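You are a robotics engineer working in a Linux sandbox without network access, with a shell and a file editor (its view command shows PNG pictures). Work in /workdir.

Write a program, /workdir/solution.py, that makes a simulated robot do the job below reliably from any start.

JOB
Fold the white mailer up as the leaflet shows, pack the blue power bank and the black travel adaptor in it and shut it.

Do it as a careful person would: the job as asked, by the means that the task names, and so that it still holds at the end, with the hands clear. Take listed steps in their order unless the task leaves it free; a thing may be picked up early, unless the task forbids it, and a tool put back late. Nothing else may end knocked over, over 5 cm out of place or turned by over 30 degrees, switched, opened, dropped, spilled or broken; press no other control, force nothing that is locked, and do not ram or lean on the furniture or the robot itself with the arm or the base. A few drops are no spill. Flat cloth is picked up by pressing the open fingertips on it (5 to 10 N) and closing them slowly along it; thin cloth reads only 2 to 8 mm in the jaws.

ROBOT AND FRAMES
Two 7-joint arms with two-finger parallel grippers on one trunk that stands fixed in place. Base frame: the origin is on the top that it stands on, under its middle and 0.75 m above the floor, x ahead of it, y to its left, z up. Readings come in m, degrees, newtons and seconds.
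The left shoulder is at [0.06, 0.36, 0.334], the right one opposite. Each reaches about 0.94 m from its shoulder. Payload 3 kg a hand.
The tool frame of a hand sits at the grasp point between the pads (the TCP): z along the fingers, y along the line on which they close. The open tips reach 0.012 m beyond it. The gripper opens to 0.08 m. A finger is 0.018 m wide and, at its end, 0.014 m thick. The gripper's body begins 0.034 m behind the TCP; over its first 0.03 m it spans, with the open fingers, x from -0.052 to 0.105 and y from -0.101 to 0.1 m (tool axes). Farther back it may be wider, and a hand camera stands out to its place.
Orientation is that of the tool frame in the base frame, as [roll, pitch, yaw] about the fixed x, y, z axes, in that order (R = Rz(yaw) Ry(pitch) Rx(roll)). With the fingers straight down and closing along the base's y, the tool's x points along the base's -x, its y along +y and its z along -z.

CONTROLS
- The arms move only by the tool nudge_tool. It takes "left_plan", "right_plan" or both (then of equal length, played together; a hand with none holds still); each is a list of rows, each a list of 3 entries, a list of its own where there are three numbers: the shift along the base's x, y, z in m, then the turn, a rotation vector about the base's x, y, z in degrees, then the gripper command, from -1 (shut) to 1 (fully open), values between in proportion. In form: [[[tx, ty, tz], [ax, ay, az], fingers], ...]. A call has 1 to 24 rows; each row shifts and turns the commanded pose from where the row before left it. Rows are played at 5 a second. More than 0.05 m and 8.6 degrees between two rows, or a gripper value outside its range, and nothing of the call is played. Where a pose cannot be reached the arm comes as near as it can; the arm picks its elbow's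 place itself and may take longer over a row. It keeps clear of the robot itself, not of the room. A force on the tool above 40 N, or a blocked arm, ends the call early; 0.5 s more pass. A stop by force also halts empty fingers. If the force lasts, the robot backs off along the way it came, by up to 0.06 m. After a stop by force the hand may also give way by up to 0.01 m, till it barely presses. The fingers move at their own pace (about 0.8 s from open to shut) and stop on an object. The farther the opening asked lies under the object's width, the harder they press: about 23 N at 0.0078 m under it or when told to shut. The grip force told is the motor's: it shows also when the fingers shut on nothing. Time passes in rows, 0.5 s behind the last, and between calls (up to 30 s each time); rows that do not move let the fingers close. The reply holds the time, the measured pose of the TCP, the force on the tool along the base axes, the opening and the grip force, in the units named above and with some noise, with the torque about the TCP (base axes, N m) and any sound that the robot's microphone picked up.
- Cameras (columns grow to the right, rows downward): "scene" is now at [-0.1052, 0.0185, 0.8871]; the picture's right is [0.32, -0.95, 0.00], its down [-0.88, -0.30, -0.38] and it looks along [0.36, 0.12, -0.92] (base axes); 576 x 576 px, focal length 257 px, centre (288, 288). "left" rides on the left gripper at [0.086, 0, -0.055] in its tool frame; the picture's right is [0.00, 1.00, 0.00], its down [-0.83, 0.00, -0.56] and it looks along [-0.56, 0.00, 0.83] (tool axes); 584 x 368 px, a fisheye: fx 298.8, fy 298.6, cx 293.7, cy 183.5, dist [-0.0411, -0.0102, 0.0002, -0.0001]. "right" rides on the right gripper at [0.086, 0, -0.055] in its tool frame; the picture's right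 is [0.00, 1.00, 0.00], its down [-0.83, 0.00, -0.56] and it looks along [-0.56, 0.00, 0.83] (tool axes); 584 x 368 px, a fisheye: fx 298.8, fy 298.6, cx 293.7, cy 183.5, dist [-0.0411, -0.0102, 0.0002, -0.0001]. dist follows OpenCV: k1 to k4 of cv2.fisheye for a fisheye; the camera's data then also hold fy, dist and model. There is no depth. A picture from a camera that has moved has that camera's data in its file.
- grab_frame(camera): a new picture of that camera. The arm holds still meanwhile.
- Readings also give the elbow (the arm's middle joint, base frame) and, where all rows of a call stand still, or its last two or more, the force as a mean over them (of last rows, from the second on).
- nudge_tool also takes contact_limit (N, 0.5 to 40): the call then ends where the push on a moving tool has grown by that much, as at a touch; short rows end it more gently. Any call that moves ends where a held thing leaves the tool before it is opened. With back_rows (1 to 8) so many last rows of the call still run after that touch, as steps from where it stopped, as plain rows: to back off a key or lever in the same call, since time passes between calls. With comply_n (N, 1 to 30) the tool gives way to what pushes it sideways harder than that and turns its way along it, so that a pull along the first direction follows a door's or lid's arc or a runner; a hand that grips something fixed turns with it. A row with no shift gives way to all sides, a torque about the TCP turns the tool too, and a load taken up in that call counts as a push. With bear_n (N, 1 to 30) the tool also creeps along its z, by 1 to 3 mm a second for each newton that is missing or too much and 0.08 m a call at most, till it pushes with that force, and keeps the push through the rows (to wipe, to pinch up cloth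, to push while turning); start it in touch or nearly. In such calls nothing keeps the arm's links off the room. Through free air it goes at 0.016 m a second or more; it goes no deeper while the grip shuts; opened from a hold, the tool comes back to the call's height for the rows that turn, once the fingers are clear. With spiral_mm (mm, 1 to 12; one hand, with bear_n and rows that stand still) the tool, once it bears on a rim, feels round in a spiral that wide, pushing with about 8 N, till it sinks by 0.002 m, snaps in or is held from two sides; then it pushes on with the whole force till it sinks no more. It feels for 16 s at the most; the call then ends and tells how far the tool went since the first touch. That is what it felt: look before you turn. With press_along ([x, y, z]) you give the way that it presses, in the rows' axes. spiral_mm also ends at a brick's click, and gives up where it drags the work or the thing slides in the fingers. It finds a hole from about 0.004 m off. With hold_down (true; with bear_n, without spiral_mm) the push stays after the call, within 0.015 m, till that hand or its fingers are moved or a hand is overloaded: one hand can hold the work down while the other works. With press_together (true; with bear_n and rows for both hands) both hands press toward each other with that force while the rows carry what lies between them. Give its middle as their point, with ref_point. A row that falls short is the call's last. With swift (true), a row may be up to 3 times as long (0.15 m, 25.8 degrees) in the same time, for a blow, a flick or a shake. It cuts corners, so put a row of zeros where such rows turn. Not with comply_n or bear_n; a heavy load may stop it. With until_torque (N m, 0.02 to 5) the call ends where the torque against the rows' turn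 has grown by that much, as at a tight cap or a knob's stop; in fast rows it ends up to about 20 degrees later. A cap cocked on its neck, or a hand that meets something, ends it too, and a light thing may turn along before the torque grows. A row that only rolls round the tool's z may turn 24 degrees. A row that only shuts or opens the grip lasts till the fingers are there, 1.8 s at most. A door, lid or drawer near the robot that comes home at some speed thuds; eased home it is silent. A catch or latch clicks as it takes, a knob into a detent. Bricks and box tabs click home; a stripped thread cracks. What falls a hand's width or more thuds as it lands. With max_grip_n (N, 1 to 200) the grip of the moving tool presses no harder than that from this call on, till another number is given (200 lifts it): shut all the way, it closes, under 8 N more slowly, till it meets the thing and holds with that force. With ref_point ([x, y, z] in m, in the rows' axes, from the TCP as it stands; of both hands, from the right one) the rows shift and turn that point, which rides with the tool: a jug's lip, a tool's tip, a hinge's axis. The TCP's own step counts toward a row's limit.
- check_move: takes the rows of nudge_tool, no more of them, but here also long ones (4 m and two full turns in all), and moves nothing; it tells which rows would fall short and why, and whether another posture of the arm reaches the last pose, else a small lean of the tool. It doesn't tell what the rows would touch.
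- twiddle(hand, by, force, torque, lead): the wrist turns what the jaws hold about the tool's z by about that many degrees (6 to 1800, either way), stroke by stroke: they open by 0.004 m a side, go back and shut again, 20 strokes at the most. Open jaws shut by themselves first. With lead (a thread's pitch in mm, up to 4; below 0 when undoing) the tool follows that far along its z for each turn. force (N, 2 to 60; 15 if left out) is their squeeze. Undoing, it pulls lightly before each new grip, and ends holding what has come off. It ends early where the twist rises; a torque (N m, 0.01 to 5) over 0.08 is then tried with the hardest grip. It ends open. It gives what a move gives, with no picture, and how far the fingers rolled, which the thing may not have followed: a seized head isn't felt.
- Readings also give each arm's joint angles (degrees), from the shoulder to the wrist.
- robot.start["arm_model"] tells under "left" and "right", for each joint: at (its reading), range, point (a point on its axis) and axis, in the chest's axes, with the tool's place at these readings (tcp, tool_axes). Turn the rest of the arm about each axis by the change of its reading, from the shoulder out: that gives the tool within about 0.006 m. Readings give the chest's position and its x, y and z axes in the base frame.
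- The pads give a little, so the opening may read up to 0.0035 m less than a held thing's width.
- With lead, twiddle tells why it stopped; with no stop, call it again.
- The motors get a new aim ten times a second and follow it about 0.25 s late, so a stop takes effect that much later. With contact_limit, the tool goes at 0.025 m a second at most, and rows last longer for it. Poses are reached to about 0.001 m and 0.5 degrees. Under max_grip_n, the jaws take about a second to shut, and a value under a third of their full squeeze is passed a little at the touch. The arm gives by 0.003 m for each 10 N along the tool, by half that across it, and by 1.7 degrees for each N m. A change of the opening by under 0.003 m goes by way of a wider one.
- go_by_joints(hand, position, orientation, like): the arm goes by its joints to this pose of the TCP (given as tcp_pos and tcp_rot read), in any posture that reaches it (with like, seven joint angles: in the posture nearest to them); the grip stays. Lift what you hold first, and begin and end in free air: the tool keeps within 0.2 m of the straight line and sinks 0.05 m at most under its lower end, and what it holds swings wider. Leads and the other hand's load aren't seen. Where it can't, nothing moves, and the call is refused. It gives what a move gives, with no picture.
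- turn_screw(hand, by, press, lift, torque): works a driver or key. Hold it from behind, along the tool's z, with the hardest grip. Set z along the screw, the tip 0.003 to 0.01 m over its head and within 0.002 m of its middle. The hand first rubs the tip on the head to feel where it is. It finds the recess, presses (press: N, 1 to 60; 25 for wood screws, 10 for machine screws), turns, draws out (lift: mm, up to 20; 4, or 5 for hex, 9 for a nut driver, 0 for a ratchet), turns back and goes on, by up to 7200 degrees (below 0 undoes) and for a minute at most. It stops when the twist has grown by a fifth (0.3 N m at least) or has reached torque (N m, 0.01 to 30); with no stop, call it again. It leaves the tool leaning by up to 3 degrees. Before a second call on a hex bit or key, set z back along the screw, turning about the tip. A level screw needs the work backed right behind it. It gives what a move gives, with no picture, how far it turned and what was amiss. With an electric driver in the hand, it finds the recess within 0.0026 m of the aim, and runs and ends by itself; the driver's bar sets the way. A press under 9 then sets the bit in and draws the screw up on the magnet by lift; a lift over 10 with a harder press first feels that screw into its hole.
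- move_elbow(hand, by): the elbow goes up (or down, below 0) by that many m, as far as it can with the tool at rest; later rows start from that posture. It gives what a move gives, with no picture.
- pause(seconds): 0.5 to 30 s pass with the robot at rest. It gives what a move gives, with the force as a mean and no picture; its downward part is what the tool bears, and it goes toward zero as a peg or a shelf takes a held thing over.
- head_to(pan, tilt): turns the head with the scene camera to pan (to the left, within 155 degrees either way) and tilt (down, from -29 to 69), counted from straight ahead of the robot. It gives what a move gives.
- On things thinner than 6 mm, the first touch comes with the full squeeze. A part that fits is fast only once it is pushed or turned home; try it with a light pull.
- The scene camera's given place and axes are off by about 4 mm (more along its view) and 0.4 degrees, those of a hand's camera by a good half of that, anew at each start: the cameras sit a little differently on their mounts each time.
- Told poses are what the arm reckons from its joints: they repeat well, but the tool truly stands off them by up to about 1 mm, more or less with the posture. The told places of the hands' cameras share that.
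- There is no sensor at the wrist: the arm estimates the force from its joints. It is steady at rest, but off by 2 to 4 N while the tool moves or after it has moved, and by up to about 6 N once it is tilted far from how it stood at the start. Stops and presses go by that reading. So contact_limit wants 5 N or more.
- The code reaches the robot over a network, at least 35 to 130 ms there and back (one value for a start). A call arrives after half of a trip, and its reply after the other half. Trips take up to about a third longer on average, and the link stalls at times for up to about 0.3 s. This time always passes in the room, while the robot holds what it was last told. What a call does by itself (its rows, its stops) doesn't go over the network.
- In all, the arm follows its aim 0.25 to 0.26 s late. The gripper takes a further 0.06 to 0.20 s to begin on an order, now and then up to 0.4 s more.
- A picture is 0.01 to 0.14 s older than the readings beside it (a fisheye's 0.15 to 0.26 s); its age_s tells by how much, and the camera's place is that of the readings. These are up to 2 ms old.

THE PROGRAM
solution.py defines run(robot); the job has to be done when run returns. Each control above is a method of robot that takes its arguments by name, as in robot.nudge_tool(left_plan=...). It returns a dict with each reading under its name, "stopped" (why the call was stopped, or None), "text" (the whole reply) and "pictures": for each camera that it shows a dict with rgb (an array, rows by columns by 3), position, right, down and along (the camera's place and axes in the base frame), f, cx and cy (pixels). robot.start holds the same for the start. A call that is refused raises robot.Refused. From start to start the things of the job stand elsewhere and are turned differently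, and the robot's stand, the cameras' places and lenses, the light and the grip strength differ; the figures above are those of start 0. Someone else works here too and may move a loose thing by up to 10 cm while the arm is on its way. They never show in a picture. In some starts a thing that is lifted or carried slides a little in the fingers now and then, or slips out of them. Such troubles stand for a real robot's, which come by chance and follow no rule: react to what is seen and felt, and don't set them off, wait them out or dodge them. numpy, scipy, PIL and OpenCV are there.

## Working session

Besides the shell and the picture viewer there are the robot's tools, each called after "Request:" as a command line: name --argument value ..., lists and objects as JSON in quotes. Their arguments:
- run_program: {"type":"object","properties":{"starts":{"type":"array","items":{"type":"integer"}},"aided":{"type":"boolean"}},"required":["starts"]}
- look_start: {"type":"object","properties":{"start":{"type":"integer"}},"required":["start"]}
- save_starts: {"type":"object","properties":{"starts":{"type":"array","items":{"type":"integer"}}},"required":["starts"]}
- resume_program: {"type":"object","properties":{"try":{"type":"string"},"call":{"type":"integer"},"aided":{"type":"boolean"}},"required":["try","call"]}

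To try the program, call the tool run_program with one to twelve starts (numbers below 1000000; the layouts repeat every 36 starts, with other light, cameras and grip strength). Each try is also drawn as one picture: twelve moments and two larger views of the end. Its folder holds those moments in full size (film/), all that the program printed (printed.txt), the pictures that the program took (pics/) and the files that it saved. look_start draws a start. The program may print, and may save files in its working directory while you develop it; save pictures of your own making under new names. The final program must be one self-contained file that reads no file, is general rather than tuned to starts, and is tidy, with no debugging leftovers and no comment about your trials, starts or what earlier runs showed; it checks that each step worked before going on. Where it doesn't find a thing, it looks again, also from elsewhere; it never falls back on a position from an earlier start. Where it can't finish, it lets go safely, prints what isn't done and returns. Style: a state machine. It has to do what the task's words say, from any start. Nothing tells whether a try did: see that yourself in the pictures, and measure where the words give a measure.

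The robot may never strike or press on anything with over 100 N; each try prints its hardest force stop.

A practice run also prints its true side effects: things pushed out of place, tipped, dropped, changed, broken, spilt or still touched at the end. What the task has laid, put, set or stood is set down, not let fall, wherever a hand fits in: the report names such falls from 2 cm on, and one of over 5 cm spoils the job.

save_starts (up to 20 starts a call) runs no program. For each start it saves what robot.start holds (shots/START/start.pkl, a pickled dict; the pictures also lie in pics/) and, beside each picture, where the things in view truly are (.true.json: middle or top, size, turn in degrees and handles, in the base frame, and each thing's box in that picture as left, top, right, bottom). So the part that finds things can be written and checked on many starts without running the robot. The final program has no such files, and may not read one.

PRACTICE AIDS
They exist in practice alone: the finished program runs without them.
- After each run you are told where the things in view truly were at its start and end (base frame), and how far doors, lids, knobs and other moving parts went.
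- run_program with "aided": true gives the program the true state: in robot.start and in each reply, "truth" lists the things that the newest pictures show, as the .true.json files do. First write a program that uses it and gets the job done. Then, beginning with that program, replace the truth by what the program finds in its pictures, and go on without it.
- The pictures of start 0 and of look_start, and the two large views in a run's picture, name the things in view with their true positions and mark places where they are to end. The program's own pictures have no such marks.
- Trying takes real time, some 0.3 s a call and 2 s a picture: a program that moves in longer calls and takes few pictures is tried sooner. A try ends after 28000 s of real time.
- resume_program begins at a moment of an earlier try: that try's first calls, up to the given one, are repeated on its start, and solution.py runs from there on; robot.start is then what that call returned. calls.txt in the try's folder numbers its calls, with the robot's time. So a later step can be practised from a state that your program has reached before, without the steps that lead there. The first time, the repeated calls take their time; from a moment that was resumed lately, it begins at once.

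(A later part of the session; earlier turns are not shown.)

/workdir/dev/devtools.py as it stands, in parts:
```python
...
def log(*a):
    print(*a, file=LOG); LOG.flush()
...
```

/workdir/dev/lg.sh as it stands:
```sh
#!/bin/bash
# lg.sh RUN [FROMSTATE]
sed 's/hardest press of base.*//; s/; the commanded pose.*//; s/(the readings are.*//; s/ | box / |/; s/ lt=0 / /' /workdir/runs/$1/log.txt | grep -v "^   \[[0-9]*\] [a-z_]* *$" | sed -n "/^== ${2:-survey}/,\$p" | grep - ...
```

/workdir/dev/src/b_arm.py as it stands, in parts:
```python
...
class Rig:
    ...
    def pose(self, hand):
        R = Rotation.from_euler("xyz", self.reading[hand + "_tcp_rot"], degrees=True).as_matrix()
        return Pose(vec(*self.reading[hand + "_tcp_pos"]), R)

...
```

```bash
cd /workdir; for d in runs/069_* runs/070_*; do echo $d $(stat -c %y $d/log.txt | cut -c12-19) $(ls -tr $d/pics | head -1 | xargs -I{} stat -c %y $d/pics/{} | cut -c12-19) $(ls $d/pics/*.png | wc -l); done; ls runs/069_start36; tail -3 runs/069_start36/calls.txt | cut -c1-200; cat dev/src/d4_shape.py
```

```text
runs/069_start36 07:03:32 00:00:00 131
runs/069_start37 07:21:32 00:00:00 173
runs/069_start39 07:11:27 00:00:00 147
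runs/069_start41 07:07:02 00:00:00 109
runs/069_start45 07:13:15 00:00:00 153
runs/069_start48 06:40:40 00:00:00 63
runs/069_start52 06:58:29 00:00:00 116
runs/069_start55 06:30:34 00:00:00 63
runs/069_start60 07:07:36 00:00:00 100
runs/069_start62 07:12:09 00:00:00 156
runs/069_start63 07:12:55 00:00:00 150
runs/069_start65 07:04:45 00:00:00 148
runs/070_start3 08:13:21 00:00:00 49
calls.txt
clutter.pkl
film
film.png
log.txt
pics
printed.txt
records.pkl
snaps.pkl
solution.py
831 1396.1 s go_by_joints
832 1398.5 s go_by_joints
833 1398.6 s grab_frame


# ---------------------------------------------------------------------------- finding the mailer's shape

EVERY_RIM = np.arange(len(RIMS.panel))
SIDE_PARTS = ("outer", "top", "inner")
LOCKED = {"outer": 90, "top": 80, "inner": 99, "front ear": 90, "back ear": 90}
# The angles that a side can have: sprung back, or locked.
SIDE_OPTIONS = [(outer, min(turn, 10 + 0.4 * turn), max(0, 0.6 * turn - 10))
                for outer in range(0, 70, 5) for turn in range(0, 150, 9) if turn < 30 + 2 * outer] + [(90, 80, 99)]


def of(hand, parts):
    return [hand + " " + part for part in parts]


def merit(views, states, chosen, reach):
    found, due = support(views, states, chosen, reach)
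    return found - 0.4 * due


def share_seen(views, state):
    found, due = support(views, state[None], EVERY_RIM)
    return found[0] / (due[0] + 5)


def scan_panels(views, state, sought):
    """Tries the angles that some panels can have; gives the best state and the panels that others hold fast in it."""
    state, held = state.copy(), []

    def angle(name):
        return state[ENTRY[name]]

    def put(names, angles):
        state[[ENTRY[name] for name in names]] = angles

    def scan(names, options):
        if names[0] in sought and names[0] not in held:
            states = np.tile(state, (len(options) + 1, 1))
            states[1:, [ENTRY[name] for name in names]] = np.reshape(options, (len(options), -1))
            change = np.abs(states - state).sum(1)
            state[:] = states[(merit(views, states, branch(names[0]), 3) - np.minimum(change / 10, 1.5) - change / 100).argmax()]

    free = np.arange(0, 125, 5)
    for hand in HANDS:
        scan(of(hand, SIDE_PARTS), SIDE_OPTIONS)
        if angle(hand + " outer") > 80:
            put(of(hand, LOCKED), list(LOCKED.values()))
            put(["front", "back"], (89, 87))
            held += of(hand, LOCKED) + ["front", "back"]
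    scan(["front"], free)
    scan(["back", "lid"], [(back, slope - back) for back in free[:21] for slope in range(-20, 25, 5)])
    scan(["lid"], np.arange(-20, 184 if held else 30, 3) - angle("back"))
    for hand, wall in itertools.product(HANDS, ("front", "back")):
        if angle(wall) > 45:
            scan(["%s %s ear" % (hand, wall)], free)
    if angle("back") + angle("lid") > 152:
        put(["tuck", "left wing", "right wing"], (86 + 0.9 * (182 - angle("back") - angle("lid")), 89, 89))
        held += ["tuck", "left wing", "right wing"]
    for name in ("tuck", "left wing", "right wing"):
        scan([name], free)
    return state, held


def search_place(views, state, distance, angle):
    """The state shifted and turned, by up to that much, to where its edges show best."""
    steps = np.linspace(-distance, distance, 2 * round(distance / 0.006) + 1)
    shifts = np.array([(x, y, 0) for x in steps for y in steps])
    turns = np.linspace(-angle, angle, 2 * round(angle / 2.5) + 1)
    scores, frames = np.zeros((len(turns), len(shifts))), panel_frames(state[None])
    for view in views:
        _, across, sharp = (part[0] for part in rim_pixels(view, frames, EVERY_RIM, masked=False))
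        chosen = np.flatnonzero(sharp)[::3]
        points = rim_points(view, frames, chosen)[0][0] - (state[0], state[1], 0)
        step = across[chosen] * (2 if view.camera == "scene" else 4)
        for row, turn in zip(scores, turns):
            pixels = view.project(points @ about(UP, turn).T + (shifts + (state[0], state[1], 0))[:, None])
            fall = view.sample(view.whiteness, pixels - step) - view.sample(view.whiteness, pixels + step)
            row += ((np.clip(fall / 0.3, 0, 1) - 0.3) * view.shows(pixels)).sum(1)
    turn, shift = np.unravel_index(scores.argmax(), scores.shape)
    return state + np.r_[shifts[shift, :2], turns[turn], np.zeros(len(state) - 3)]


def find_shape(views, state, sought):
    """The state that the pictures show, starting from the one expected, and the share of its edges that are seen."""
    best = (0.0, state)
    for distance, angle in ((0, 0), (0.018, 5), (0.12, 15)):
        fit = refine(views, search_place(views, state, distance, angle), (4, 3))
        for _ in range(2):
            fit, held = scan_panels(views, fit, sought)
            fit = refine(views, fit, (4, 3, 2), [name for name in NAMES[1:] if name not in held])
        best = max(best, (share_seen(views, fit), fit), key=lambda option: option[0])
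        if distance and best[0] > 0.75:
            break
    return best[::-1]


def still_there(views, state):
    """False if the mailer's edges are missing where they should be, or show much better somewhere else."""
    here, best = (refine(views, start, (5, 3, 2)) for start in (state, search_place(views, state, 0.1, 5)))
    found, due = support(views, np.array([here, best]), EVERY_RIM)
    better = np.linalg.norm((best - state)[:2]) > 0.011 and np.diff(found - 0.4 * due)[0] > -3
    return not better and found[0] > 0.35 * due[0] - 6


def find_packed(views, box):
    """The items that show inside the open mailer, with their X in it: one by its blue, one as a dark square."""
    X, Y = np.meshgrid(np.arange(-20, 21) * 0.004, np.arange(-18, 19) * 0.004, indexing="ij")
    points, colours, weights = box.at(X[..., None], Y[..., None], 0.027), 0, 0
    for view in views:
        eye, pixels = view.frame()[0], view.project(points)
        at_rim = points + (eye - points) * 0.048 / (eye[2] - 0.027)
        weight = view.shows(pixels) * (np.abs((at_rim - box.at()) @ heading(box.yaw)) < 0.082) + 0.001
        colours, weights = colours + weight[..., None] * (view.colours(pixels) - view.wood), weights + weight
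    blue, _, bright = np.moveaxis(colours / weights[..., None], -1, 0)
    strips, square = cv2.blur(bright, (3, 9)), cv2.blur(bright, (11, 11))
    contrast = np.minimum(np.roll(strips, 9, 1), np.roll(strips, -9, 1)) - square
    contrast *= (square < -0.3) & (cv2.blur(blue, (11, 11)) < 0.85) & (np.abs(X) < 0.062) & (np.abs(Y) < 0.037)
    packed = {}
    if (blue > 1).sum() * 0.004 ** 2 > 0.4 * BANK.width * BANK.length:
        packed[BANK] = float(X[blue > 1].mean())
    if contrast.max() > 0.2:
        packed[ADAPTOR] = float(X.flat[contrast.argmax()])
    return packed
```

```bash
cd /workdir; dev/lg.sh 069_start55 survey 210 | head -60
```

```text
[15] blank t=22 0.094,0.197,-9.8 err -0.6,0.3,0.1
  table [-0.485  0.355 -0.515  1.035]
  item blue  0.247,-0.125,83 err -2.9,-3.5,0.0 
  item black 0.004,0.641,108 err 1.1,-0.3,0.5 
  item blue  0.250,-0.122,82 err -0.4,-0.9,-0.5 
   [29] nudge_tool stopped in row 6 (left hand): the force on the tool changed by as much as was asked
[31]   set_down t=54 |94,197,-10 
  item blue  0.180,0.721,161 err -0.2,1.0,0.0 
[36] blank t=61 0.094,0.196,-10.1 err -0.3,-0.2,-0.1
[45] blank t=79 0.193,0.113,-11.2 err -0.4,-0.4,-0.2
[55] blank t=99 0.104,0.059,-56.6 err -0.5,-0.5,-0.1
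[64] blank t=117 0.055,0.062,-78.2 err -1.1,0.0,-0.3
[72] blank t=133 0.053,0.005,-81.4 err -0.4,-0.1,-0.2
[81] blank t=149 0.047,-0.008,-88.3 err -0.3,-0.1,-0.3
[109] SHAPE3 0.99 err -0.2,-0.8,-0.1  t=188 |48,-8,-88 
   [120] nudge_tool stopped in row 12 (right hand): the force on the tool changed by as much as was asked
[136] SHAPE3 0.98 err -0.4,-1.0,0.1  t=234 |46,-6,-89 T=59
[149] SHAPE3 0.99 err -0.5,-0.8,-0.0  t=258 |121,3,-90 T=58
[171] SHAPE3 0.89 err -0.5,-1.0,0.1  t=300 |121,5,-90 T=58 lw=88 rw=86
   [186] nudge_tool stopped in row 3 (left hand): the force on the tool passed its limit at 40 N 
[202] SHAPE3 0.92 err -0.7,-0.3,0.1  t=358 |292,-43,-90 B=68 L=-74 T=58 lw=87 rw=86
   [213] nudge_tool stopped in row 15 (right hand): the force on the tool changed by as much as was asked
[229] SHAPE3 0.92 err -0.6,-0.5,0.2  t=409 |296,-43,-89 B=66 F=10 L=-75 T=58 lw=87 rw=86
   [242] nudge_tool  heard: thud
[249] SHAPE3 0.14 err -553.5,-263.6,33.4 F-59 PERR t=445 |849,220,-122 tilt(168, -0.668) B=64 F=69 L=-76 T=58 lw=87 rw=86
[250] TROUBLE the right hand does not reach there @front:2140>carry:1789>take_front:1775>approach:1641>hover:346>travel:315 t=449 | l [420,360,260] F[2,0,0] g80 q[0,-28,0,158,0,50,0] | r [345,-193,290] F[1,-2,0
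[257] SHAPE3 0.64 err 107.1,127.8,-13.8 F+20 B+23 L+85 T-5 lfe+91 lbe+91 lo+90 ro+13 PERR t=454 |849,220,-122 tilt(168, -0.668) B=64 F=69 L=-76 T=58 lw=87 rw=86
[258] TROUBLE the right hand does not reach there @front:2140>carry:1789>take_front:1775>approach:1641>hover:346>travel:315 t=458 | l [420,360,260] F[1,0,0] g80 q[-1,-28,1,158,0,50,0] | r [310,-50,290] F[1,1,1]
[264] SHAPE3 0.61 err 115.6,121.5,-17.5 F+20 B+23 L+82 lfe+91 rfe+68 lbe+91 rbe+37 lo+90 ro+10 PERR t=462 |849,220,-122 tilt(168, -0.668) B=64 F=69 L=-76 T=58 lw=87 rw=86
[265] TROUBLE the right hand does not reach there @front:2140>carry:1789>take_front:1775>approach:1641>hover:346>travel:315 t=466 | l [420,360,260] F[3,0,2] g80 q[-1,-28,1,158,0,50,0] | r [310,-50,290] F[1,2,1]
[271] SHAPE3 0.23 err 0.0,0.0,0.0  PERR t=470 |849,220,-122 tilt(168, -0.668) B=64 F=69 L=-76 T=58 lw=87 rw=86
[272] TROUBLE the right hand does not reach there @front:2140>carry:1789>take_front:1775>approach:1641>hover:346>travel:315 t=475 | l [420,360,260] F[2,0,1] g80 q[0,-28,0,158,0,50,0] | r [310,-50,290] F[-1,2,2]
[278] SHAPE3 0.23 err 0.0,0.0,0.0  PERR t=479 |849,220,-122 tilt(168, -0.668) B=64 F=69 L=-76 T=58 lw=87 rw=86
[279] TROUBLE the right hand does not reach there @front:2140>carry:1789>take_front:1775>approach:1641>hover:346>travel:315 t=483 | l [420,360,260] F[2,-1,2] g80 q[0,-28,0,158,0,50,0] | r [310,-50,290] F[-1,2,1
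[281] end t=485 | l [420,360,260] F[3,-1,1] g80 | r [420,-360,260] F[0,0,1] g80 |849,220,-122 tilt(168, -0.668) 
```

```bash
cd /workdir; sed -n '/^== front/,/t=449/p' runs/069_start55/log.txt | cut -c1-220; sed -n 228,250p runs/069_start55/calls.txt; for s in 36 37 39 41 45 48 52 55 60 62 63 65; do echo $s $(grep -h "^  table" runs/069_start$s/log.txt); done
```

```text
== front [202] t=358
   [213] nudge_tool stopped in row 15 (right hand): the force on the tool changed by as much as was asked; the commanded pose now  
[217]   prise t=388 | box 297,-43,-89 B=67 F=10 L=-75 lw=87
[221]   bend t=400 | box 296,-43,-89 B=67 F=10 L=-75 lw=87
== front [222] t=402
[229] SHAPE3 0.92 err -0.6,-0.5,0.2  t=409 | box 296,-43,-89 B=66 F=10 L=-75 T=58 lw=87 rw=86
[241]   bend t=436 | box 312,-40,-85 B=64 F=69 L=-76 lw=87
   [242] nudge_tool  heard: thud
== front [242] t=438
[249] SHAPE3 0.14 err -553.5,-263.6,33.4 F-59 PERR t=445 | box 849,220,-122 tilt(168, -0.668) B=64 F=69 L=-76 T=58 lw=87 rw=86
[250] TROUBLE the right hand does not reach there @front:2140>carry:1789>take_front:1775>approach:1641>hover:346>travel:315 t=449 | l [420,360,260] F[2,0,0] g80 q[0,-28,0,158,0,50,0] | r [345,-193,290] F[1,-2,0] g80 q[30
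== front [250] t=449
[257] SHAPE3 0.64 err 107.1,127.8,-13.8 F+20 B+23 L+85 T-5 lfe+91 lbe+91 lo+90 ro+13 PERR t=454 | box 849,220,-122 tilt(168, -0.668) B=64 F=69 L=-76 T=58 lw=87 rw=86
[258] TROUBLE the right hand does not reach there @front:2140>carry:1789>take_front:1775>approach:1641>hover:346>travel:315 t=458 | l [420,360,260] F[1,0,0] g80 q[-1,-28,1,158,0,50,0] | r [310,-50,290] F[1,1,1] g80 q[50,
== front [258] t=458
[264] SHAPE3 0.61 err 115.6,121.5,-17.5 F+20 B+23 L+82 lfe+91 rfe+68 lbe+91 rbe+37 lo+90 ro+10 PERR t=462 | box 849,220,-122 tilt(168, -0.668) B=64 F=69 L=-76 T=58 lw=87 rw=86
[265] TROUBLE the right hand does not reach there @front:2140>carry:1789>take_front:1775>approach:1641>hover:346>travel:315 t=466 | l [420,360,260] F[3,0,2] g80 q[-1,-28,1,158,0,50,0] | r [310,-50,290] F[1,2,1] g80 q[50,
== front [265] t=466
[271] SHAPE3 0.23 err 0.0,0.0,0.0  PERR t=470 | box 849,220,-122 tilt(168, -0.668) B=64 F=69 L=-76 T=58 lw=87 rw=86
[272] TROUBLE the right hand does not reach there @front:2140>carry:1789>take_front:1775>approach:1641>hover:346>travel:315 t=475 | l [420,360,260] F[2,0,1] g80 q[0,-28,0,158,0,50,0] | r [310,-50,290] F[-1,2,2] g80 q[50,
== front [272] t=475
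[278] SHAPE3 0.23 err 0.0,0.0,0.0  PERR t=479 | box 849,220,-122 tilt(168, -0.668) B=64 F=69 L=-76 T=58 lw=87 rw=86
[279] TROUBLE the right hand does not reach there @front:2140>carry:1789>take_front:1775>approach:1641>hover:346>travel:315 t=483 | l [420,360,260] F[2,-1,2] g80 q[0,-28,0,158,0,50,0] | r [310,-50,290] F[-1,2,1] g80 q[50
[281] end t=485 | l [420,360,260] F[3,-1,1] g80 | r [420,-360,260] F[0,0,1] g80 | box 849,220,-122 tilt(168, -0.668) 
228 408.8 s grab_frame
229 408.8 s grab_frame
230 411.7 s go_by_joints
231 414.4 s go_by_joints
232 415.4 s pause
233 415.5 s grab_frame
234 417.7 s nudge_tool
235 419.4 s nudge_tool
236 422.3 s go_by_joints
237 424.5 s nudge_tool
238 425.8 s nudge_tool
239 430.4 s nudge_tool
240 433.9 s pause
241 436.1 s nudge_tool
242 438.0 s nudge_tool
243 439.6 s nudge_tool
244 442.3 s go_by_joints
245 444.1 s go_by_joints
246 445.1 s pause
247 445.2 s grab_frame
248 445.3 s grab_frame
249 445.3 s grab_frame
250 448.6 s go_by_joints
36 table [-0.435 0.405 -0.575 0.975]
37 table [-0.105 0.735 -0.985 0.565]
39 table [-0.105 0.735 -0.575 0.975]
41 table [-0.435 0.405 -0.665 0.885]
45 table [-0.105 0.735 -0.575 0.975]
48 table [-0.445 0.395 -0.575 0.975]
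52 table [-0.435 0.405 -0.465 1.085]
55 table [-0.485 0.355 -0.515 1.035]
60 table [-0.105 0.735 -0.585 0.965]
62 table [-0.435 0.405 -0.675 0.875]
63 table [-0.105 0.735 -0.585 0.965]
65 table [-0.435 0.405 -0.465 1.085]
```

```bash
cd /workdir; for s in 36 37 39 41 45 48 52 60 62 63 65; do echo "--- $s"; sed -n '/^== back/,/^== left_ears/p' runs/069_start$s/log.txt | sed 's/hardest press of base.*//; s/; the commanded pose.*//; s/(the readings are.*//; s/ | box / |/' | grep -v "^==\|^   \[[0-9]*\] [a-z_]* *$\|as much as" | cut -c1-150 | head -14; done
```

```text
--- 36
[246]   take_wing t=450 |117,2,-90 T=59 lw=88 rw=89
[259]   drop_wing t=482 |295,-41,-90 B=68 L=-73 T=59 lw=88 rw=87
[266] SHAPE3 0.92 err 0.4,-0.1,-0.0  t=490 |295,-41,-90 B=68 L=-73 T=59 lw=88 rw=87
[281]   prise t=520 |300,-42,-89 B=66 F=8 L=-74 lw=87
[285]   bend t=531 |300,-42,-89 B=66 F=8 L=-74 lw=87
[293] SHAPE3 0.92 err 0.1,-0.2,-0.3  t=540 |299,-42,-89 B=66 F=8 L=-74 T=59 lw=87 rw=87
[308]   prise t=569 |303,-42,-88 B=66 F=18 L=-75 lw=87
[312]   bend t=581 |305,-43,-87 B=65 F=75 L=-75 lw=87
[320] SHAPE3 0.91 err -0.2,0.0,0.1  t=589 |305,-43,-87 B=65 F=75 L=-75 T=59 lw=87 rw=87
--- 37
[288]   take_wing t=529 |116,2,-95 T=59 lw=87 rw=90
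   [297] nudge_tool stopped in row 3 (left hand): the force on the tool passed its limit at 40 N 
   [299] nudge_tool stopped in row 9 (left hand): the force on the tool passed its limit at 40 N 
[305]   drop_wing t=569 |286,-42,-90 B=66 L=-73 T=59 lw=87 rw=87
[312] SHAPE3 0.97 err 0.3,-0.6,-0.2  t=578 |286,-42,-90 B=66 L=-73 T=59 lw=87 rw=87
[327]   prise t=608 |288,-42,-89 B=66 L=-74 lw=87
[331]   bend t=620 |288,-42,-89 B=66 L=-74 lw=87
[339] SHAPE3 0.97 err 0.3,-0.8,-0.1  t=630 |288,-42,-89 B=66 L=-74 T=59 lw=87 rw=87
[354]   prise t=659 |290,-43,-88 B=66 L=-74 lw=86
[358]   bend t=671 |290,-43,-88 B=66 L=-74 lw=86
[366] SHAPE3 0.97 err 0.2,-0.5,-0.1  t=681 |290,-43,-88 B=65 L=-74 T=59 lw=86 rw=87
[381]   prise t=711 |292,-43,-88 B=65 L=-74 lw=86
[385]   bend t=722 |292,-43,-88 B=65 L=-74 lw=86
[393] SHAPE3 0.97 err 0.3,-0.7,-0.0  t=732 |292,-43,-88 B=65 L=-74 T=59 lw=86 rw=87
--- 39
[277]   take_wing t=522 |116,3,-92 T=59 lw=87 rw=89
[290]   drop_wing t=554 |296,-41,-90 B=68 L=-74 T=59 lw=87 rw=87
[297] SHAPE3 0.98 err -0.1,0.8,-0.2  t=563 |296,-41,-90 B=68 L=-74 T=59 lw=87 rw=87
[312]   prise t=593 |300,-42,-89 B=67 F=10 L=-74 lw=87
[316]   bend t=605 |300,-42,-89 B=67 F=10 L=-74 lw=87
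[324] SHAPE3 0.98 err 0.0,0.3,0.1  t=614 |299,-42,-89 B=67 F=10 L=-74 T=59 lw=87 rw=87
[336]   bend t=642 |307,-43,-87 B=67 F=75 L=-75 lw=86
[344] SHAPE3 0.97 err 0.1,0.6,-0.0  t=651 |306,-43,-87 B=67 F=75 L=-75 T=59 lw=86 rw=87
--- 41
[210]   take_wing t=384 |120,0,-90 T=59 lw=86 rw=90
[223]   drop_wing t=417 |296,-41,-90 B=68 L=-74 T=59 lw=86 rw=88
[230] SHAPE3 0.91 err -0.2,-0.0,0.1  t=426 |296,-41,-90 B=68 L=-74 T=59 lw=86 rw=88
[245]   prise t=456 |301,-42,-89 B=66 F=9 L=-74 lw=86
[249]   bend t=468 |301,-42,-89 B=66 F=9 L=-74 lw=86
[257] SHAPE3 0.92 err -0.3,0.1,-0.1  t=477 |301,-42,-89 B=66 F=9 L=-74 T=59 lw=86 rw=87
   [266] nudge_tool stopped in row 6 (right hand): the force on the tool passed its limit at 40 N 
[274]   prise t=511 |304,-43,-88 B=66 F=18 L=-75 lw=86
[278]   bend t=523 |307,-43,-87 B=66 F=75 L=-75 lw=86
[286] SHAPE3 0.91 err -0.5,0.1,-0.3  t=532 |307,-43,-87 B=66 F=75 L=-75 T=59 lw=86 rw=87
--- 45
[162]   take_wing t=284 |117,3,-95 T=58 lw=86 rw=89
   [165] nudge_tool stopped in row 4 (left hand): the force on the tool passed its limit at 40 N 
   [170] nudge_tool stopped in row 5 (left hand): the force on the tool passed its limit at 40 N 
   [173] nudge_tool stopped in row 9 (left hand): the force on the tool passed its limit at 40 N 
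   [177] nudge_tool stopped in row 6 (left hand): the force on the tool passed its limit at 40 N 
[183]   drop_wing t=328 |290,-42,-90 B=66 L=-74 T=58 lw=86 rw=88
[190] SHAPE3 0.97 err 1.2,-1.2,0.0  t=337 |290,-42,-90 B=66 L=-74 T=58 lw=86 rw=88
[205]   prise t=366 |294,-43,-89 B=65 F=8 L=-74 lw=86
[209]   bend t=378 |303,-42,-86 B=65 F=18 L=-74 lw=86
[217] SHAPE3 0.97 err 1.2,-0.9,-0.2  t=387 |302,-43,-86 B=65 F=18 L=-74 T=58 lw=86 rw=88
[225]   take_wing t=399 |303,-43,-86 B=65 L=-74 T=58 lw=86 rw=90
[228]   drop_wing t=402 |294,-40,-90 B=65 L=-75 T=58 lw=86 rw=88
[235] SHAPE3 0.96 err 1.3,-1.2,-0.0  t=410 |294,-40,-90 B=65 F=18 L=-75 T=58 lw=86 rw=88
[247]   bend t=437 |297,-41,-89 B=65 F=77 L=-75 lw=86
--- 48
[244]   take_wing t=444 |118,1,-91 T=57 lw=86 rw=90
[257]   drop_wing t=476 |302,-39,-91 B=8 L=20 T=57 lw=86 rw=87
[264] SHAPE3 0.89 err 0.4,-0.2,0.3  t=485 |302,-39,-91 B=8 L=20 T=57 lw=86 rw=87
[273]   take_wing t=500 |305,-38,-91 tilt(17, 0.026) B=6 L=20 T=57 lw=86 rw=90
   [277] nudge_tool stopped in row 21 (right hand): the held thing left the tool
[288]   drop_wing t=538 |157,2,-90 tilt(7, 0.01) B=7 F=26 L=9 T=56 rw=88
[295] SHAPE3 0.10 err 138.2,-42.0,0.0 F-25 L+14 PERR t=548 |157,2,-90 tilt(7, 0.01) B=7 F=26 L=9 T=56 lw=86 rw=88
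[300] confirm False PERR t=558 |157,2,-90 tilt(7, 0.01) B=7 F=26 L=9 T=56 lw=86 rw=88
[304]   take_wing t=564 |158,3,-90 tilt(7, 0.01) B=7 F=25 L=7 T=56 lw=86 rw=90
   [310] nudge_tool stopped in row 1 (right hand): the held thing left the tool
[319]   drop_wing t=598 |154,4,-89 tilt(7, 0.009) B=8 F=28 L=24 T=56 lw=86 rw=88
[326] SHAPE3 0.11 err 141.2,-43.9,-1.3 L-15 PERR t=607 |154,4,-89 tilt(7, 0.009) B=8 F=28 L=24 T=56 lw=86 rw=88
[331] confirm False PERR t=618 |154,4,-89 tilt(7, 0.009) B=8 F=28 L=24 T=56 lw=86 rw=88
[335]   take_wing t=623 |149,5,-89 tilt(8, 0.011) B=7 F=28 L=8 T=56 lw=86 rw=90
--- 52
[257]   take_wing t=494 |118,4,-94 T=58 lw=87 rw=89
   [263] nudge_tool stopped in row 3 (left hand): the force on the tool passed its limit at 40 N 
[264] TROUBLE a move was stopped or fell short @back:2133>crease_back:1761>must:2247>must:285 t=511 | l [111,57,15] F[-1,0,15] g40 q[81,17,-2,168,-4,-
[277] SHAPE3 0.92 err 0.4,-1.2,0.1  t=531 |83,23,-100 B=65 L=-84 T=58 lw=87 rw=86
[285]   take_wing t=544 |83,22,-100 B=65 L=-84 T=58 lw=87 rw=90
[288]   drop_wing t=552 |289,-41,-90 B=60 L=-79 T=58 lw=87 rw=86
[295] SHAPE3 0.89 err 0.5,-0.4,-0.1  t=560 |289,-41,-90 B=60 L=-79 T=58 lw=87 rw=86
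[310]   prise t=589 |292,-42,-89 B=60 F=7 L=-79 lw=87
[314]   bend t=601 |293,-42,-89 B=60 F=9 L=-79 lw=87
[322] SHAPE3 0.89 err 0.5,-0.5,0.3  t=610 |292,-42,-89 B=60 F=9 L=-79 T=58 lw=87 rw=86
[334]   bend t=639 |303,-42,-86 B=59 F=73 L=-79 lw=87
[342] SHAPE3 0.88 err 0.8,-0.1,0.1  t=648 |302,-42,-86 B=59 F=73 L=-79 T=58 lw=87 rw=86
--- 60
[196]   take_wing t=351 |119,8,-94 T=58 lw=87 rw=89
   [202] nudge_tool stopped in row 4 (left hand): the force on the tool passed its limit at 40 N 
   [207] nudge_tool stopped in row 5 (left hand): the force on the tool passed its limit at 40 N 
[213]   drop_wing t=390 |295,-40,-90 B=68 L=-75 T=59 lw=86 rw=87
[220] SHAPE3 0.96 err -0.3,0.6,-0.0  t=399 |295,-40,-90 B=68 L=-75 T=59 lw=86 rw=87
   [229] nudge_tool stopped in row 5 (right hand): the force on the tool passed its limit at 40 N 
[237]   prise t=432 |298,-41,-89 B=67 F=9 L=-75 lw=86
[241]   bend t=444 |303,-42,-88 B=67 F=74 L=-75 lw=86
[249] SHAPE3 0.97 err 0.3,0.4,-0.1  t=453 |302,-42,-88 B=66 F=74 L=-75 T=59 lw=86 rw=87
--- 62
[303]   take_wing t=564 |118,2,-89 T=59 lw=89 rw=89
   [309] nudge_tool stopped in row 5 (left hand): the force on the tool passed its limit at 40 N 
   [314] nudge_tool stopped in row 6 (left hand): the force on the tool passed its limit at 40 N 
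[320]   drop_wing t=604 |293,-42,-90 B=68 L=-74 T=59 lw=89 rw=84
[327] SHAPE3 0.92 err -0.2,0.1,-0.1  t=613 |293,-42,-90 B=68 L=-74 T=59 lw=89 rw=84
[342]   prise t=644 |298,-43,-88 B=67 F=8 L=-75 lw=89
[346]   bend t=656 |298,-43,-89 B=67 F=8 L=-75 lw=89
[354] SHAPE3 0.91 err -0.1,0.3,-0.1  t=664 |298,-42,-89 B=66 F=8 L=-75 T=59 lw=89 rw=84
   [363] nudge_tool stopped in row 6 (right hand): the force on the tool passed its limit at 40 N 
[371]   prise t=698 |303,-42,-88 B=66 F=18 L=-76 lw=89
[375]   bend t=710 |309,-42,-86 B=65 F=72 L=-76 lw=89
[383] SHAPE3 0.92 err 0.1,-0.2,-0.1  t=719 |309,-42,-85 B=65 F=72 L=-76 T=58 lw=89 rw=84
--- 63
[169]   take_wing t=289 |117,3,-94 T=58 lw=87 rw=90
   [175] nudge_tool stopped in row 5 (left hand): the force on the tool passed its limit at 40 N 
   [176] nudge_tool stopped in row 1 (left hand): the force on the tool passed its limit at 40 N 
   [179] nudge_tool stopped in row 9 (left hand): the force on the tool passed its limit at 40 N 
   [183] nudge_tool stopped in row 6 (left hand): the force on the tool passed its limit at 40 N 
[189]   drop_wing t=331 |289,-41,-90 B=66 L=-73 T=58 lw=86 rw=88
[196] SHAPE3 0.96 err 1.1,0.0,-0.0  t=340 |289,-41,-90 B=66 L=-73 T=58 lw=86 rw=88
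[211]   prise t=369 |293,-42,-89 B=64 F=7 L=-74 lw=86
[215]   bend t=380 |297,-42,-88 B=64 F=14 L=-74 lw=86
[223] SHAPE3 0.96 err 0.7,-0.4,-0.0  t=389 |297,-42,-88 B=64 F=14 L=-74 T=58 lw=86 rw=87
[235]   bend t=416 |299,-43,-87 B=64 F=77 L=-74 lw=86
[243] SHAPE3 0.96 err 1.1,-0.1,0.0  t=425 |298,-43,-87 B=64 F=77 L=-74 T=58 lw=86 rw=87
--- 65
[270]   take_wing t=489 |118,-8,-86 T=59 lw=86 rw=89
   [274] nudge_tool stopped in row 22 (left hand): the force on the tool passed its limit at 40 N 
   [278] nudge_tool stopped in row 6 (left hand): the force on the tool passed its limit at 40 N 
[287]   drop_wing t=526 |294,-40,-90 B=69 L=-75 T=59 lw=86 rw=89
[294] SHAPE3 0.91 err 0.0,-0.4,-0.0  t=535 |294,-40,-90 B=69 L=-75 T=59 lw=86 rw=89
   [303] nudge_tool stopped in row 5 (right hand): the force on the tool passed its limit at 40 N 
[311]   prise t=568 |298,-41,-89 B=68 F=10 L=-76 lw=86
[315]   bend t=580 |303,-41,-88 B=67 F=17 L=-76 lw=86
[323] SHAPE3 0.91 err 0.2,-0.1,0.2  t=588 |302,-41,-88 B=67 F=17 L=-76 T=59 lw=86 rw=88
[335]   bend t=616 |304,-41,-87 B=67 F=77 L=-77 lw=86
[343] SHAPE3 0.91 err -0.0,-0.5,0.1  t=625 |304,-41,-87 B=67 F=77 L=-77 T=59 lw=86 rw=88
```

```bash
cd /workdir; for s in 068_start0 068_start3 067_start0 066_start0; do echo "--- $s"; sed -n '/^== front/,/^== left_ears/p' runs/$s/log.txt | sed 's/hardest press of base.*//; s/; the commanded pose.*//; s/(the readings are.*//; s/ | box / |/' | grep -v "^==\|^   \[[0-9]*\] [a-z_]* *$" | cut -c1-150 | head -8; done; diff <(sed -n '/def prise/,/def crease_tuck/p;/def crease_front/,/def on_wing/p;/def press(/,/def let_go/p' runs/068_start0/solution.py) <(sed -n '/def prise/,/def crease_tuck/p;/def crease_front/,/def on_wing/p;/def press(/,/def let_go/p' solution.py); ls runs | tail -32 | tr '\n' ' '
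```

```text
--- 068_start0
--- 068_start3
   [329] nudge_tool stopped in row 5 (right hand): the force on the tool passed its limit at 40 N 
   [331] nudge_tool stopped in row 3 (right hand): the force on the tool passed its limit at 40 N 
   [335] nudge_tool stopped in row 12 (right hand): the force on the tool changed by as much as was asked
[339]   prise t=616 |302,-42,-89 B=67 F=16 L=-76 lw=87
[343]   bend t=627 |303,-42,-88 B=67 F=76 L=-76 lw=87
[351] SHAPE t=636 |302,-42,-88 B=67 F=76 L=-76 T=59 lw=87 rw=87
--- 067_start0
--- 066_start0
24,27c24,25
<             if not rig.feel(hand, flap.beyond(-0.008, heights[hand])):
<                 raise Trouble("the finger missed an edge")
<             error = (rig.pose(hand).p - flap.beyond(0, 0).p) @ flap.outward
<             flaps = {hand: flap._replace(hinge=flap.hinge + error * flap.outward)}
---
>             error = rig.find_edge(hand, flap.beyond(0, heights[hand]), flap.outward)
>             flaps = {hand: flap._replace(hinge=flap.hinge + error)}
058_start9 059_start9 060_start9 061_start9 062_start9 063_start9 064_start9 065_start9 066_start9 067_start0 067_start1 067_start16 067_start19 067_start24 067_start26 067_start29 067_start3 068_start0 068_start3 069_start36 069_start37 069_start39 069_start41 069_start45 069_start48 069_start52 069_start55 069_start60 069_start62 069_start63 069_start65 070_start3 sed: can't read runs/066_start0/log.txt: No such file or directory
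```

View /workdir/runs/069_start48/film.png

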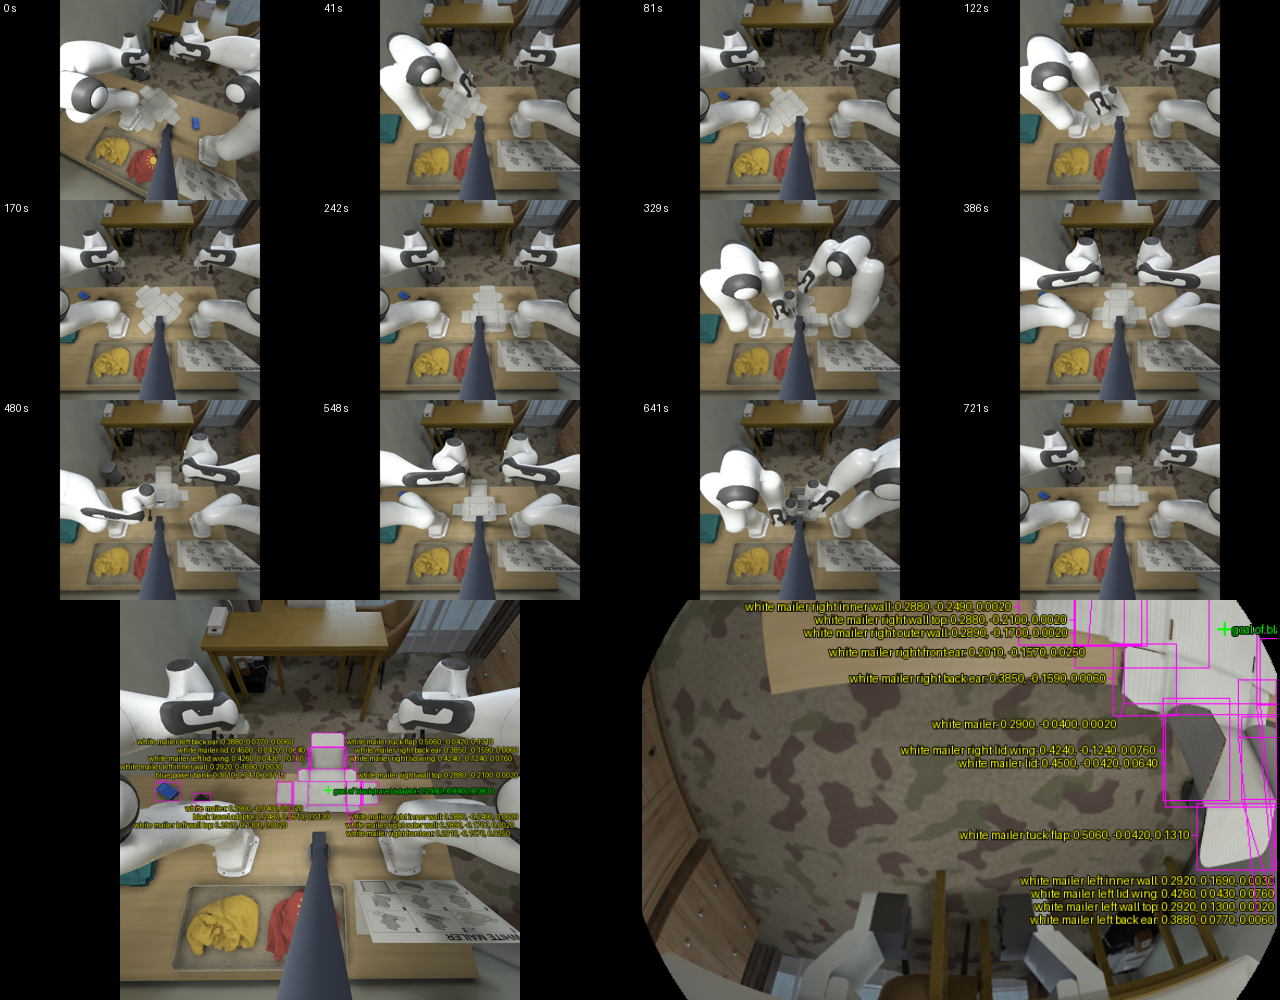

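```bash
cd /workdir; cat > dev/seg.sh <<'E'
#!/bin/bash
# seg.sh RUN FROMCALL TOCALL [width]
python3 - "$@" <<'P'
import sys,re
run,a,b=sys.argv[1],int(sys.argv[2]),int(sys.argv[3]); w=int(sys.argv[4]) if len(sys.argv)>4 else 150
n=0
for l in open('/workdir/runs/%s/log.txt'%run):
    m=re.search(r'\[(\d+)\]',l[:30])
    if m: n=int(m.group(1))
    if a<=n<=b:
        l=re.sub(r'hardest press of base.*|; the commanded pose.*|\(the readings are.*','',l.rstrip()).replace(' | box ',' |').replace('      . ','').replace('nudge_tool ','').replace('the force on the tool ','')
        if re.match(r'^   \[\d+\] [a-z_]* *$',l): continue
        if len(sys.argv)>5: l=re.sub(r' (%s)=-?\d+'%sys.argv[5],'',l)
        print(l[:w])
P
E
chmod +x dev/seg.sh; grep -n "^== right_side\|^== left_side\|^== pack" runs/069_start60/log.txt | head; dev/lg.sh 069_start60 right_side 170
```

```text
80:== right_side [335] t=605
127:== right_side [407] t=722
163:== right_side [471] t=812
167:== right_side [489] t=837
203:== right_side [553] t=927
218:== right_side [584] t=971
222:== right_side [602] t=993
[350] SHAPE2 0.88 err 0.3,-0.2,-0.0  t=624 |297,74,-90 B=86 F=83 L=-80 T=58 lbe=86 lfe=86 lw=86 rbe=88 rfe=85 rw=86
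   [354] nudge_tool stopped in row 11 (right hand): the force on the tool changed by as much as was asked
[361]   lift_side t=651 |297,76,-89 B=86 F=82 L=-80 lbe=88 lfe=87 lw=86 rfe=85 ro=22 rt=9
[364] SHAPE2 0.89 err -0.2,-0.5,0.0  t=652 |297,76,-89 B=86 F=82 L=-80 T=58 lbe=88 lfe=88 lw=86 rbe=88 rfe=85 ro=22 rt=9 rw=86
   [377] nudge_tool stopped in row 4 (right hand): the held thing left the tool
[406]   roll_side t=721 |303,77,-90 B=91 F=81 L=-80 lbe=86 lfe=80 lw=86 ri=82 ro=88 rt=60 rw=86
[414] SHAPE3 0.91 err 0.3,0.4,-0.0 rfe-51 rbe-52 PERR t=729 |303,77,-90 B=70 F=75 L=-80 T=58 lbe=84 lfe=80 lw=86 rbe=88 rfe=85 ri=65 ro=51 rt=45 rw=86
[430] SHAPE2 0.87 err -1.3,-1.0,0.3 F+13 t=749 |311,77,-91 B=89 F=75 L=-81 T=58 lbe=80 lfe=80 lw=86 rbe=88 rfe=85 ri=65 ro=51 rt=45 rw=86
[470]   roll_side t=810 |312,146,-90 B=68 F=74 L=-80 lbe=80 lfe=80 lw=86 rbe=87 rfe=70 ri=53 ro=17 rt=37
[478] SHAPE3 0.81 err -0.6,0.6,-0.4 ro+17 t=819 |312,146,-90 B=68 F=74 L=-80 T=58 lbe=80 lfe=80 lw=86 rbe=87 rfe=70 ri=53 ro=17 rt=37 rw=86
[496] SHAPE3 0.86 err -0.3,0.7,-0.1 ro+38 PERR t=843 |299,75,-90 B=68 F=75 L=-79 T=58 lbe=80 lfe=80 lw=86 rbe=87 rfe=70 ri=54 ro=12 rt=38 rw=86
[512] SHAPE2 0.77 err -0.2,-0.2,0.1 F+7 B+7 T-5 t=863 |307,75,-89 B=70 F=75 L=-80 T=58 lbe=77 lfe=80 lw=86 rbe=87 rfe=70 ri=54 ro=12 rt=38 rw=86
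[552]   roll_side t=925 |309,74,-89 B=71 F=75 L=-80 lbe=77 lfe=80 lw=86 rbe=86 rfe=70 ri=66 rw=86
[560] SHAPE3 0.90 err 0.4,0.6,0.0  t=934 |309,74,-89 B=71 F=74 L=-80 T=58 lbe=77 lfe=79 lw=86 rbe=86 rfe=70 ri=66 ro=12 rt=46 rw=86
[575] SHAPE2 0.89 err -0.9,-1.8,0.4 rbe-5 t=954 |314,75,-90 B=89 F=74 L=-81 T=58 lbe=74 lfe=79 lw=86 rbe=86 rfe=70 ri=66 ro=12 rt=46 rw=86
[579] TROUBLE the finger missed an edge @right_side:2172>fold_right_side:1950>fold_side:1937>lift_side:1861>find_edge:295 t=964 | l [308,167,70] F[0,-1,1] g6 q[36,2,1,170
[591] SHAPE3 0.90 err 0.2,0.5,-0.2  t=976 |317,76,-92 B=72 F=74 L=-81 T=58 lbe=72 lfe=79 lw=86 rbe=86 rfe=70 ri=66 ro=12 rt=46 rw=86
[609] SHAPE3 0.90 err 0.3,0.6,-0.2  t=999 |298,74,-90 B=68 F=75 L=-80 T=58 lbe=72 lfe=79 lw=86 rbe=86 rfe=70 ri=66 ro=12 rt=46 rw=86
[624] SHAPE2 0.78 err 0.1,-1.7,-0.1 F+8 B+17 L-6 t=1018 |297,74,-90 B=68 F=75 L=-80 T=58 lbe=70 lfe=79 lw=86 rbe=86 rfe=70 ri=66 ro=12 rt=46 rw=86
   [626] nudge_tool stopped in row 6 (right hand): the force on the tool passed its limit at 40 N 
   [629] nudge_tool stopped in row 15 (right hand): the force on the tool changed by as much as was asked
[635]   lift_side t=1047 |297,74,-90 B=68 F=75 lbe=70 lfe=79 lw=86 rbe=86 rfe=70 ri=66 ro=12 rt=46
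[638] SHAPE2 0.93 err 0.1,-0.6,0.0 F+12 B+8 T-8 t=1048 |297,74,-90 B=68 F=75 L=-80 T=58 lbe=70 lfe=79 lw=86 rbe=86 rfe=70 ri=66 ro=12 rt=46 rw=86
[678]   roll_side t=1110 |299,74,-89 B=69 F=75 L=-80 lbe=70 lfe=79 lw=86 rbe=86 rfe=70 ri=66 rw=86
[682] end t=1116 | l [420,360,260] F[1,1,-1] g6 | r [420,-360,260] F[0,1,0] g30 |299,74,-89 B=69 L=-80 T=58 lbe=70 lfe=79 lw=86
```

```bash
cd /workdir; dev/lg.sh 069_start52 right_side 170
```

```text
[461] SHAPE2 0.84 err 0.5,-0.3,0.1  t=849 |298,73,-88 B=82 F=82 L=-79 T=58 lbe=86 lfe=86 lw=87 rbe=88 rfe=85 rw=86
   [465] nudge_tool stopped in row 11 (right hand): the force on the tool changed by as much as was asked
[472]   lift_side t=876 |297,75,-88 B=82 F=81 L=-79 lbe=88 lfe=87 lw=87 rfe=85 ro=23 rt=9
[475] SHAPE2 0.87 err -0.3,-0.7,0.2  t=878 |297,75,-88 B=83 F=81 L=-79 T=58 lbe=88 lfe=87 lw=87 rbe=88 rfe=85 ro=23 rt=9 rw=86
[509]   roll_side t=936 |297,76,-88 B=83 F=83 L=-79 lbe=89 lfe=88 lw=87 rbe=88 ri=69 rt=42 rw=86
[517] SHAPE3 0.83 err 0.5,-0.5,0.2  t=946 |297,76,-88 B=65 F=74 L=-79 T=57 lbe=86 lfe=85 lw=87 rbe=88 rfe=85 ri=69 ro=51 rt=42 rw=86
[533] SHAPE2 0.80 err 0.2,-0.7,-0.1 F+6 t=967 |302,73,-85 B=82 F=82 L=-80 T=57 lbe=84 lfe=86 lw=87 rbe=88 rfe=85 ri=69 ro=50 rt=42 rw=86
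   [543] nudge_tool stopped in row 2 (right hand): the force on the tool passed its limit at 48 N 
   [545] nudge_tool stopped in row 8 (right hand): the force on the tool passed its limit at 49 N 
   [547] nudge_tool stopped in row 14 (right hand): the force on the tool passed its limit at 43 N 
[548] TROUBLE a move was stopped or fell short @right_side:2172>fold_right_side:1950>fold_side:1946>roll_side:1899>must:2247>must:285 t=998 | l [297,166,75] F[4,1,24] g4 
[561] SHAPE3 0.82 err 0.4,-0.8,0.3  t=1016 |302,74,-85 B=65 F=74 L=-80 T=57 lbe=78 lfe=82 lw=87 rbe=86 rfe=85 ri=68 ro=50 rt=44 rw=86
[579] SHAPE3 0.83 err 0.5,-0.5,-0.0  t=1039 |296,75,-90 B=61 F=74 L=-80 T=57 lbe=78 lfe=82 lw=87 rbe=85 rfe=85 ri=68 ro=49 rt=43 rw=86
[595] SHAPE2 0.76 err 2.0,-0.5,0.2 F+14 B+29 L-10 T+8 PERR t=1061 |289,73,-86 B=62 F=74 L=-79 T=57 lbe=73 lfe=84 lw=87 rbe=85 rfe=85 ri=68 ro=49 rt=43 rw=86
   [603] nudge_tool stopped in row 1 (right hand): the force on the tool passed its limit at 40 N 
[637]   roll_side t=1127 |278,145,-89 B=60 F=73 L=-79 lbe=73 lfe=83 lw=87 rbe=71 rfe=85 ri=55 ro=17 rt=34
[645] SHAPE3 0.72 err 0.6,-0.1,-0.2  t=1135 |278,145,-89 B=60 F=73 L=-79 T=57 lbe=73 lfe=83 lw=87 rbe=71 rfe=85 ri=55 ro=17 rt=34 rw=85
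[663] SHAPE3 0.76 err 0.3,-0.2,0.1 ro+39 PERR t=1159 |295,75,-90 B=60 F=74 L=-79 T=57 lbe=73 lfe=83 lw=86 rbe=71 rfe=85 ri=55 ro=17 rt=34 rw=85
[679] SHAPE2 0.77 err -0.5,-0.6,0.1 F+14 B+29 L-10 T+8 rbe-6 rw+7 PERR t=1182 |289,75,-87 B=60 F=74 L=-78 T=57 lbe=73 lfe=85 lw=86 rbe=71 rfe=85 ri=55 ro=17 rt=34 rw=85
[719]   roll_side t=1247 |288,74,-87 B=60 F=74 L=-78 lbe=73 lfe=85 lw=86 rbe=71 rfe=85 ri=69 ro=12
[727] SHAPE3 0.80 err 0.5,-0.0,0.2  t=1256 |288,74,-87 B=60 F=74 L=-78 T=57 lbe=73 lfe=85 lw=86 rbe=71 rfe=85 ri=69 ro=12 rt=43 rw=85
[742] SHAPE2 0.72 err 0.5,-0.7,0.1 F+9 B+26 L-11 T+8 rbe-6 PERR t=1275 |282,74,-84 B=60 F=74 L=-78 T=57 lbe=73 lfe=85 lw=86 rbe=71 rfe=85 ri=69 ro=12 rt=43 rw=85
[746] TROUBLE the finger missed an edge @right_side:2172>fold_right_side:1950>fold_side:1937>lift_side:1861>find_edge:295 t=1286 | l [284,166,69] F[0,-1,-1] g5 q[37,1,4,1
[754] end t=1297 | l [420,360,259] F[-1,0,-2] g21 | r [420,-360,260] F[0,0,0] g0 |282,74,-85 B=60 L=-78 T=57 lbe=72 lfe=85 lw=86 rbe=71 ri=69 rt=43 rw=85
```

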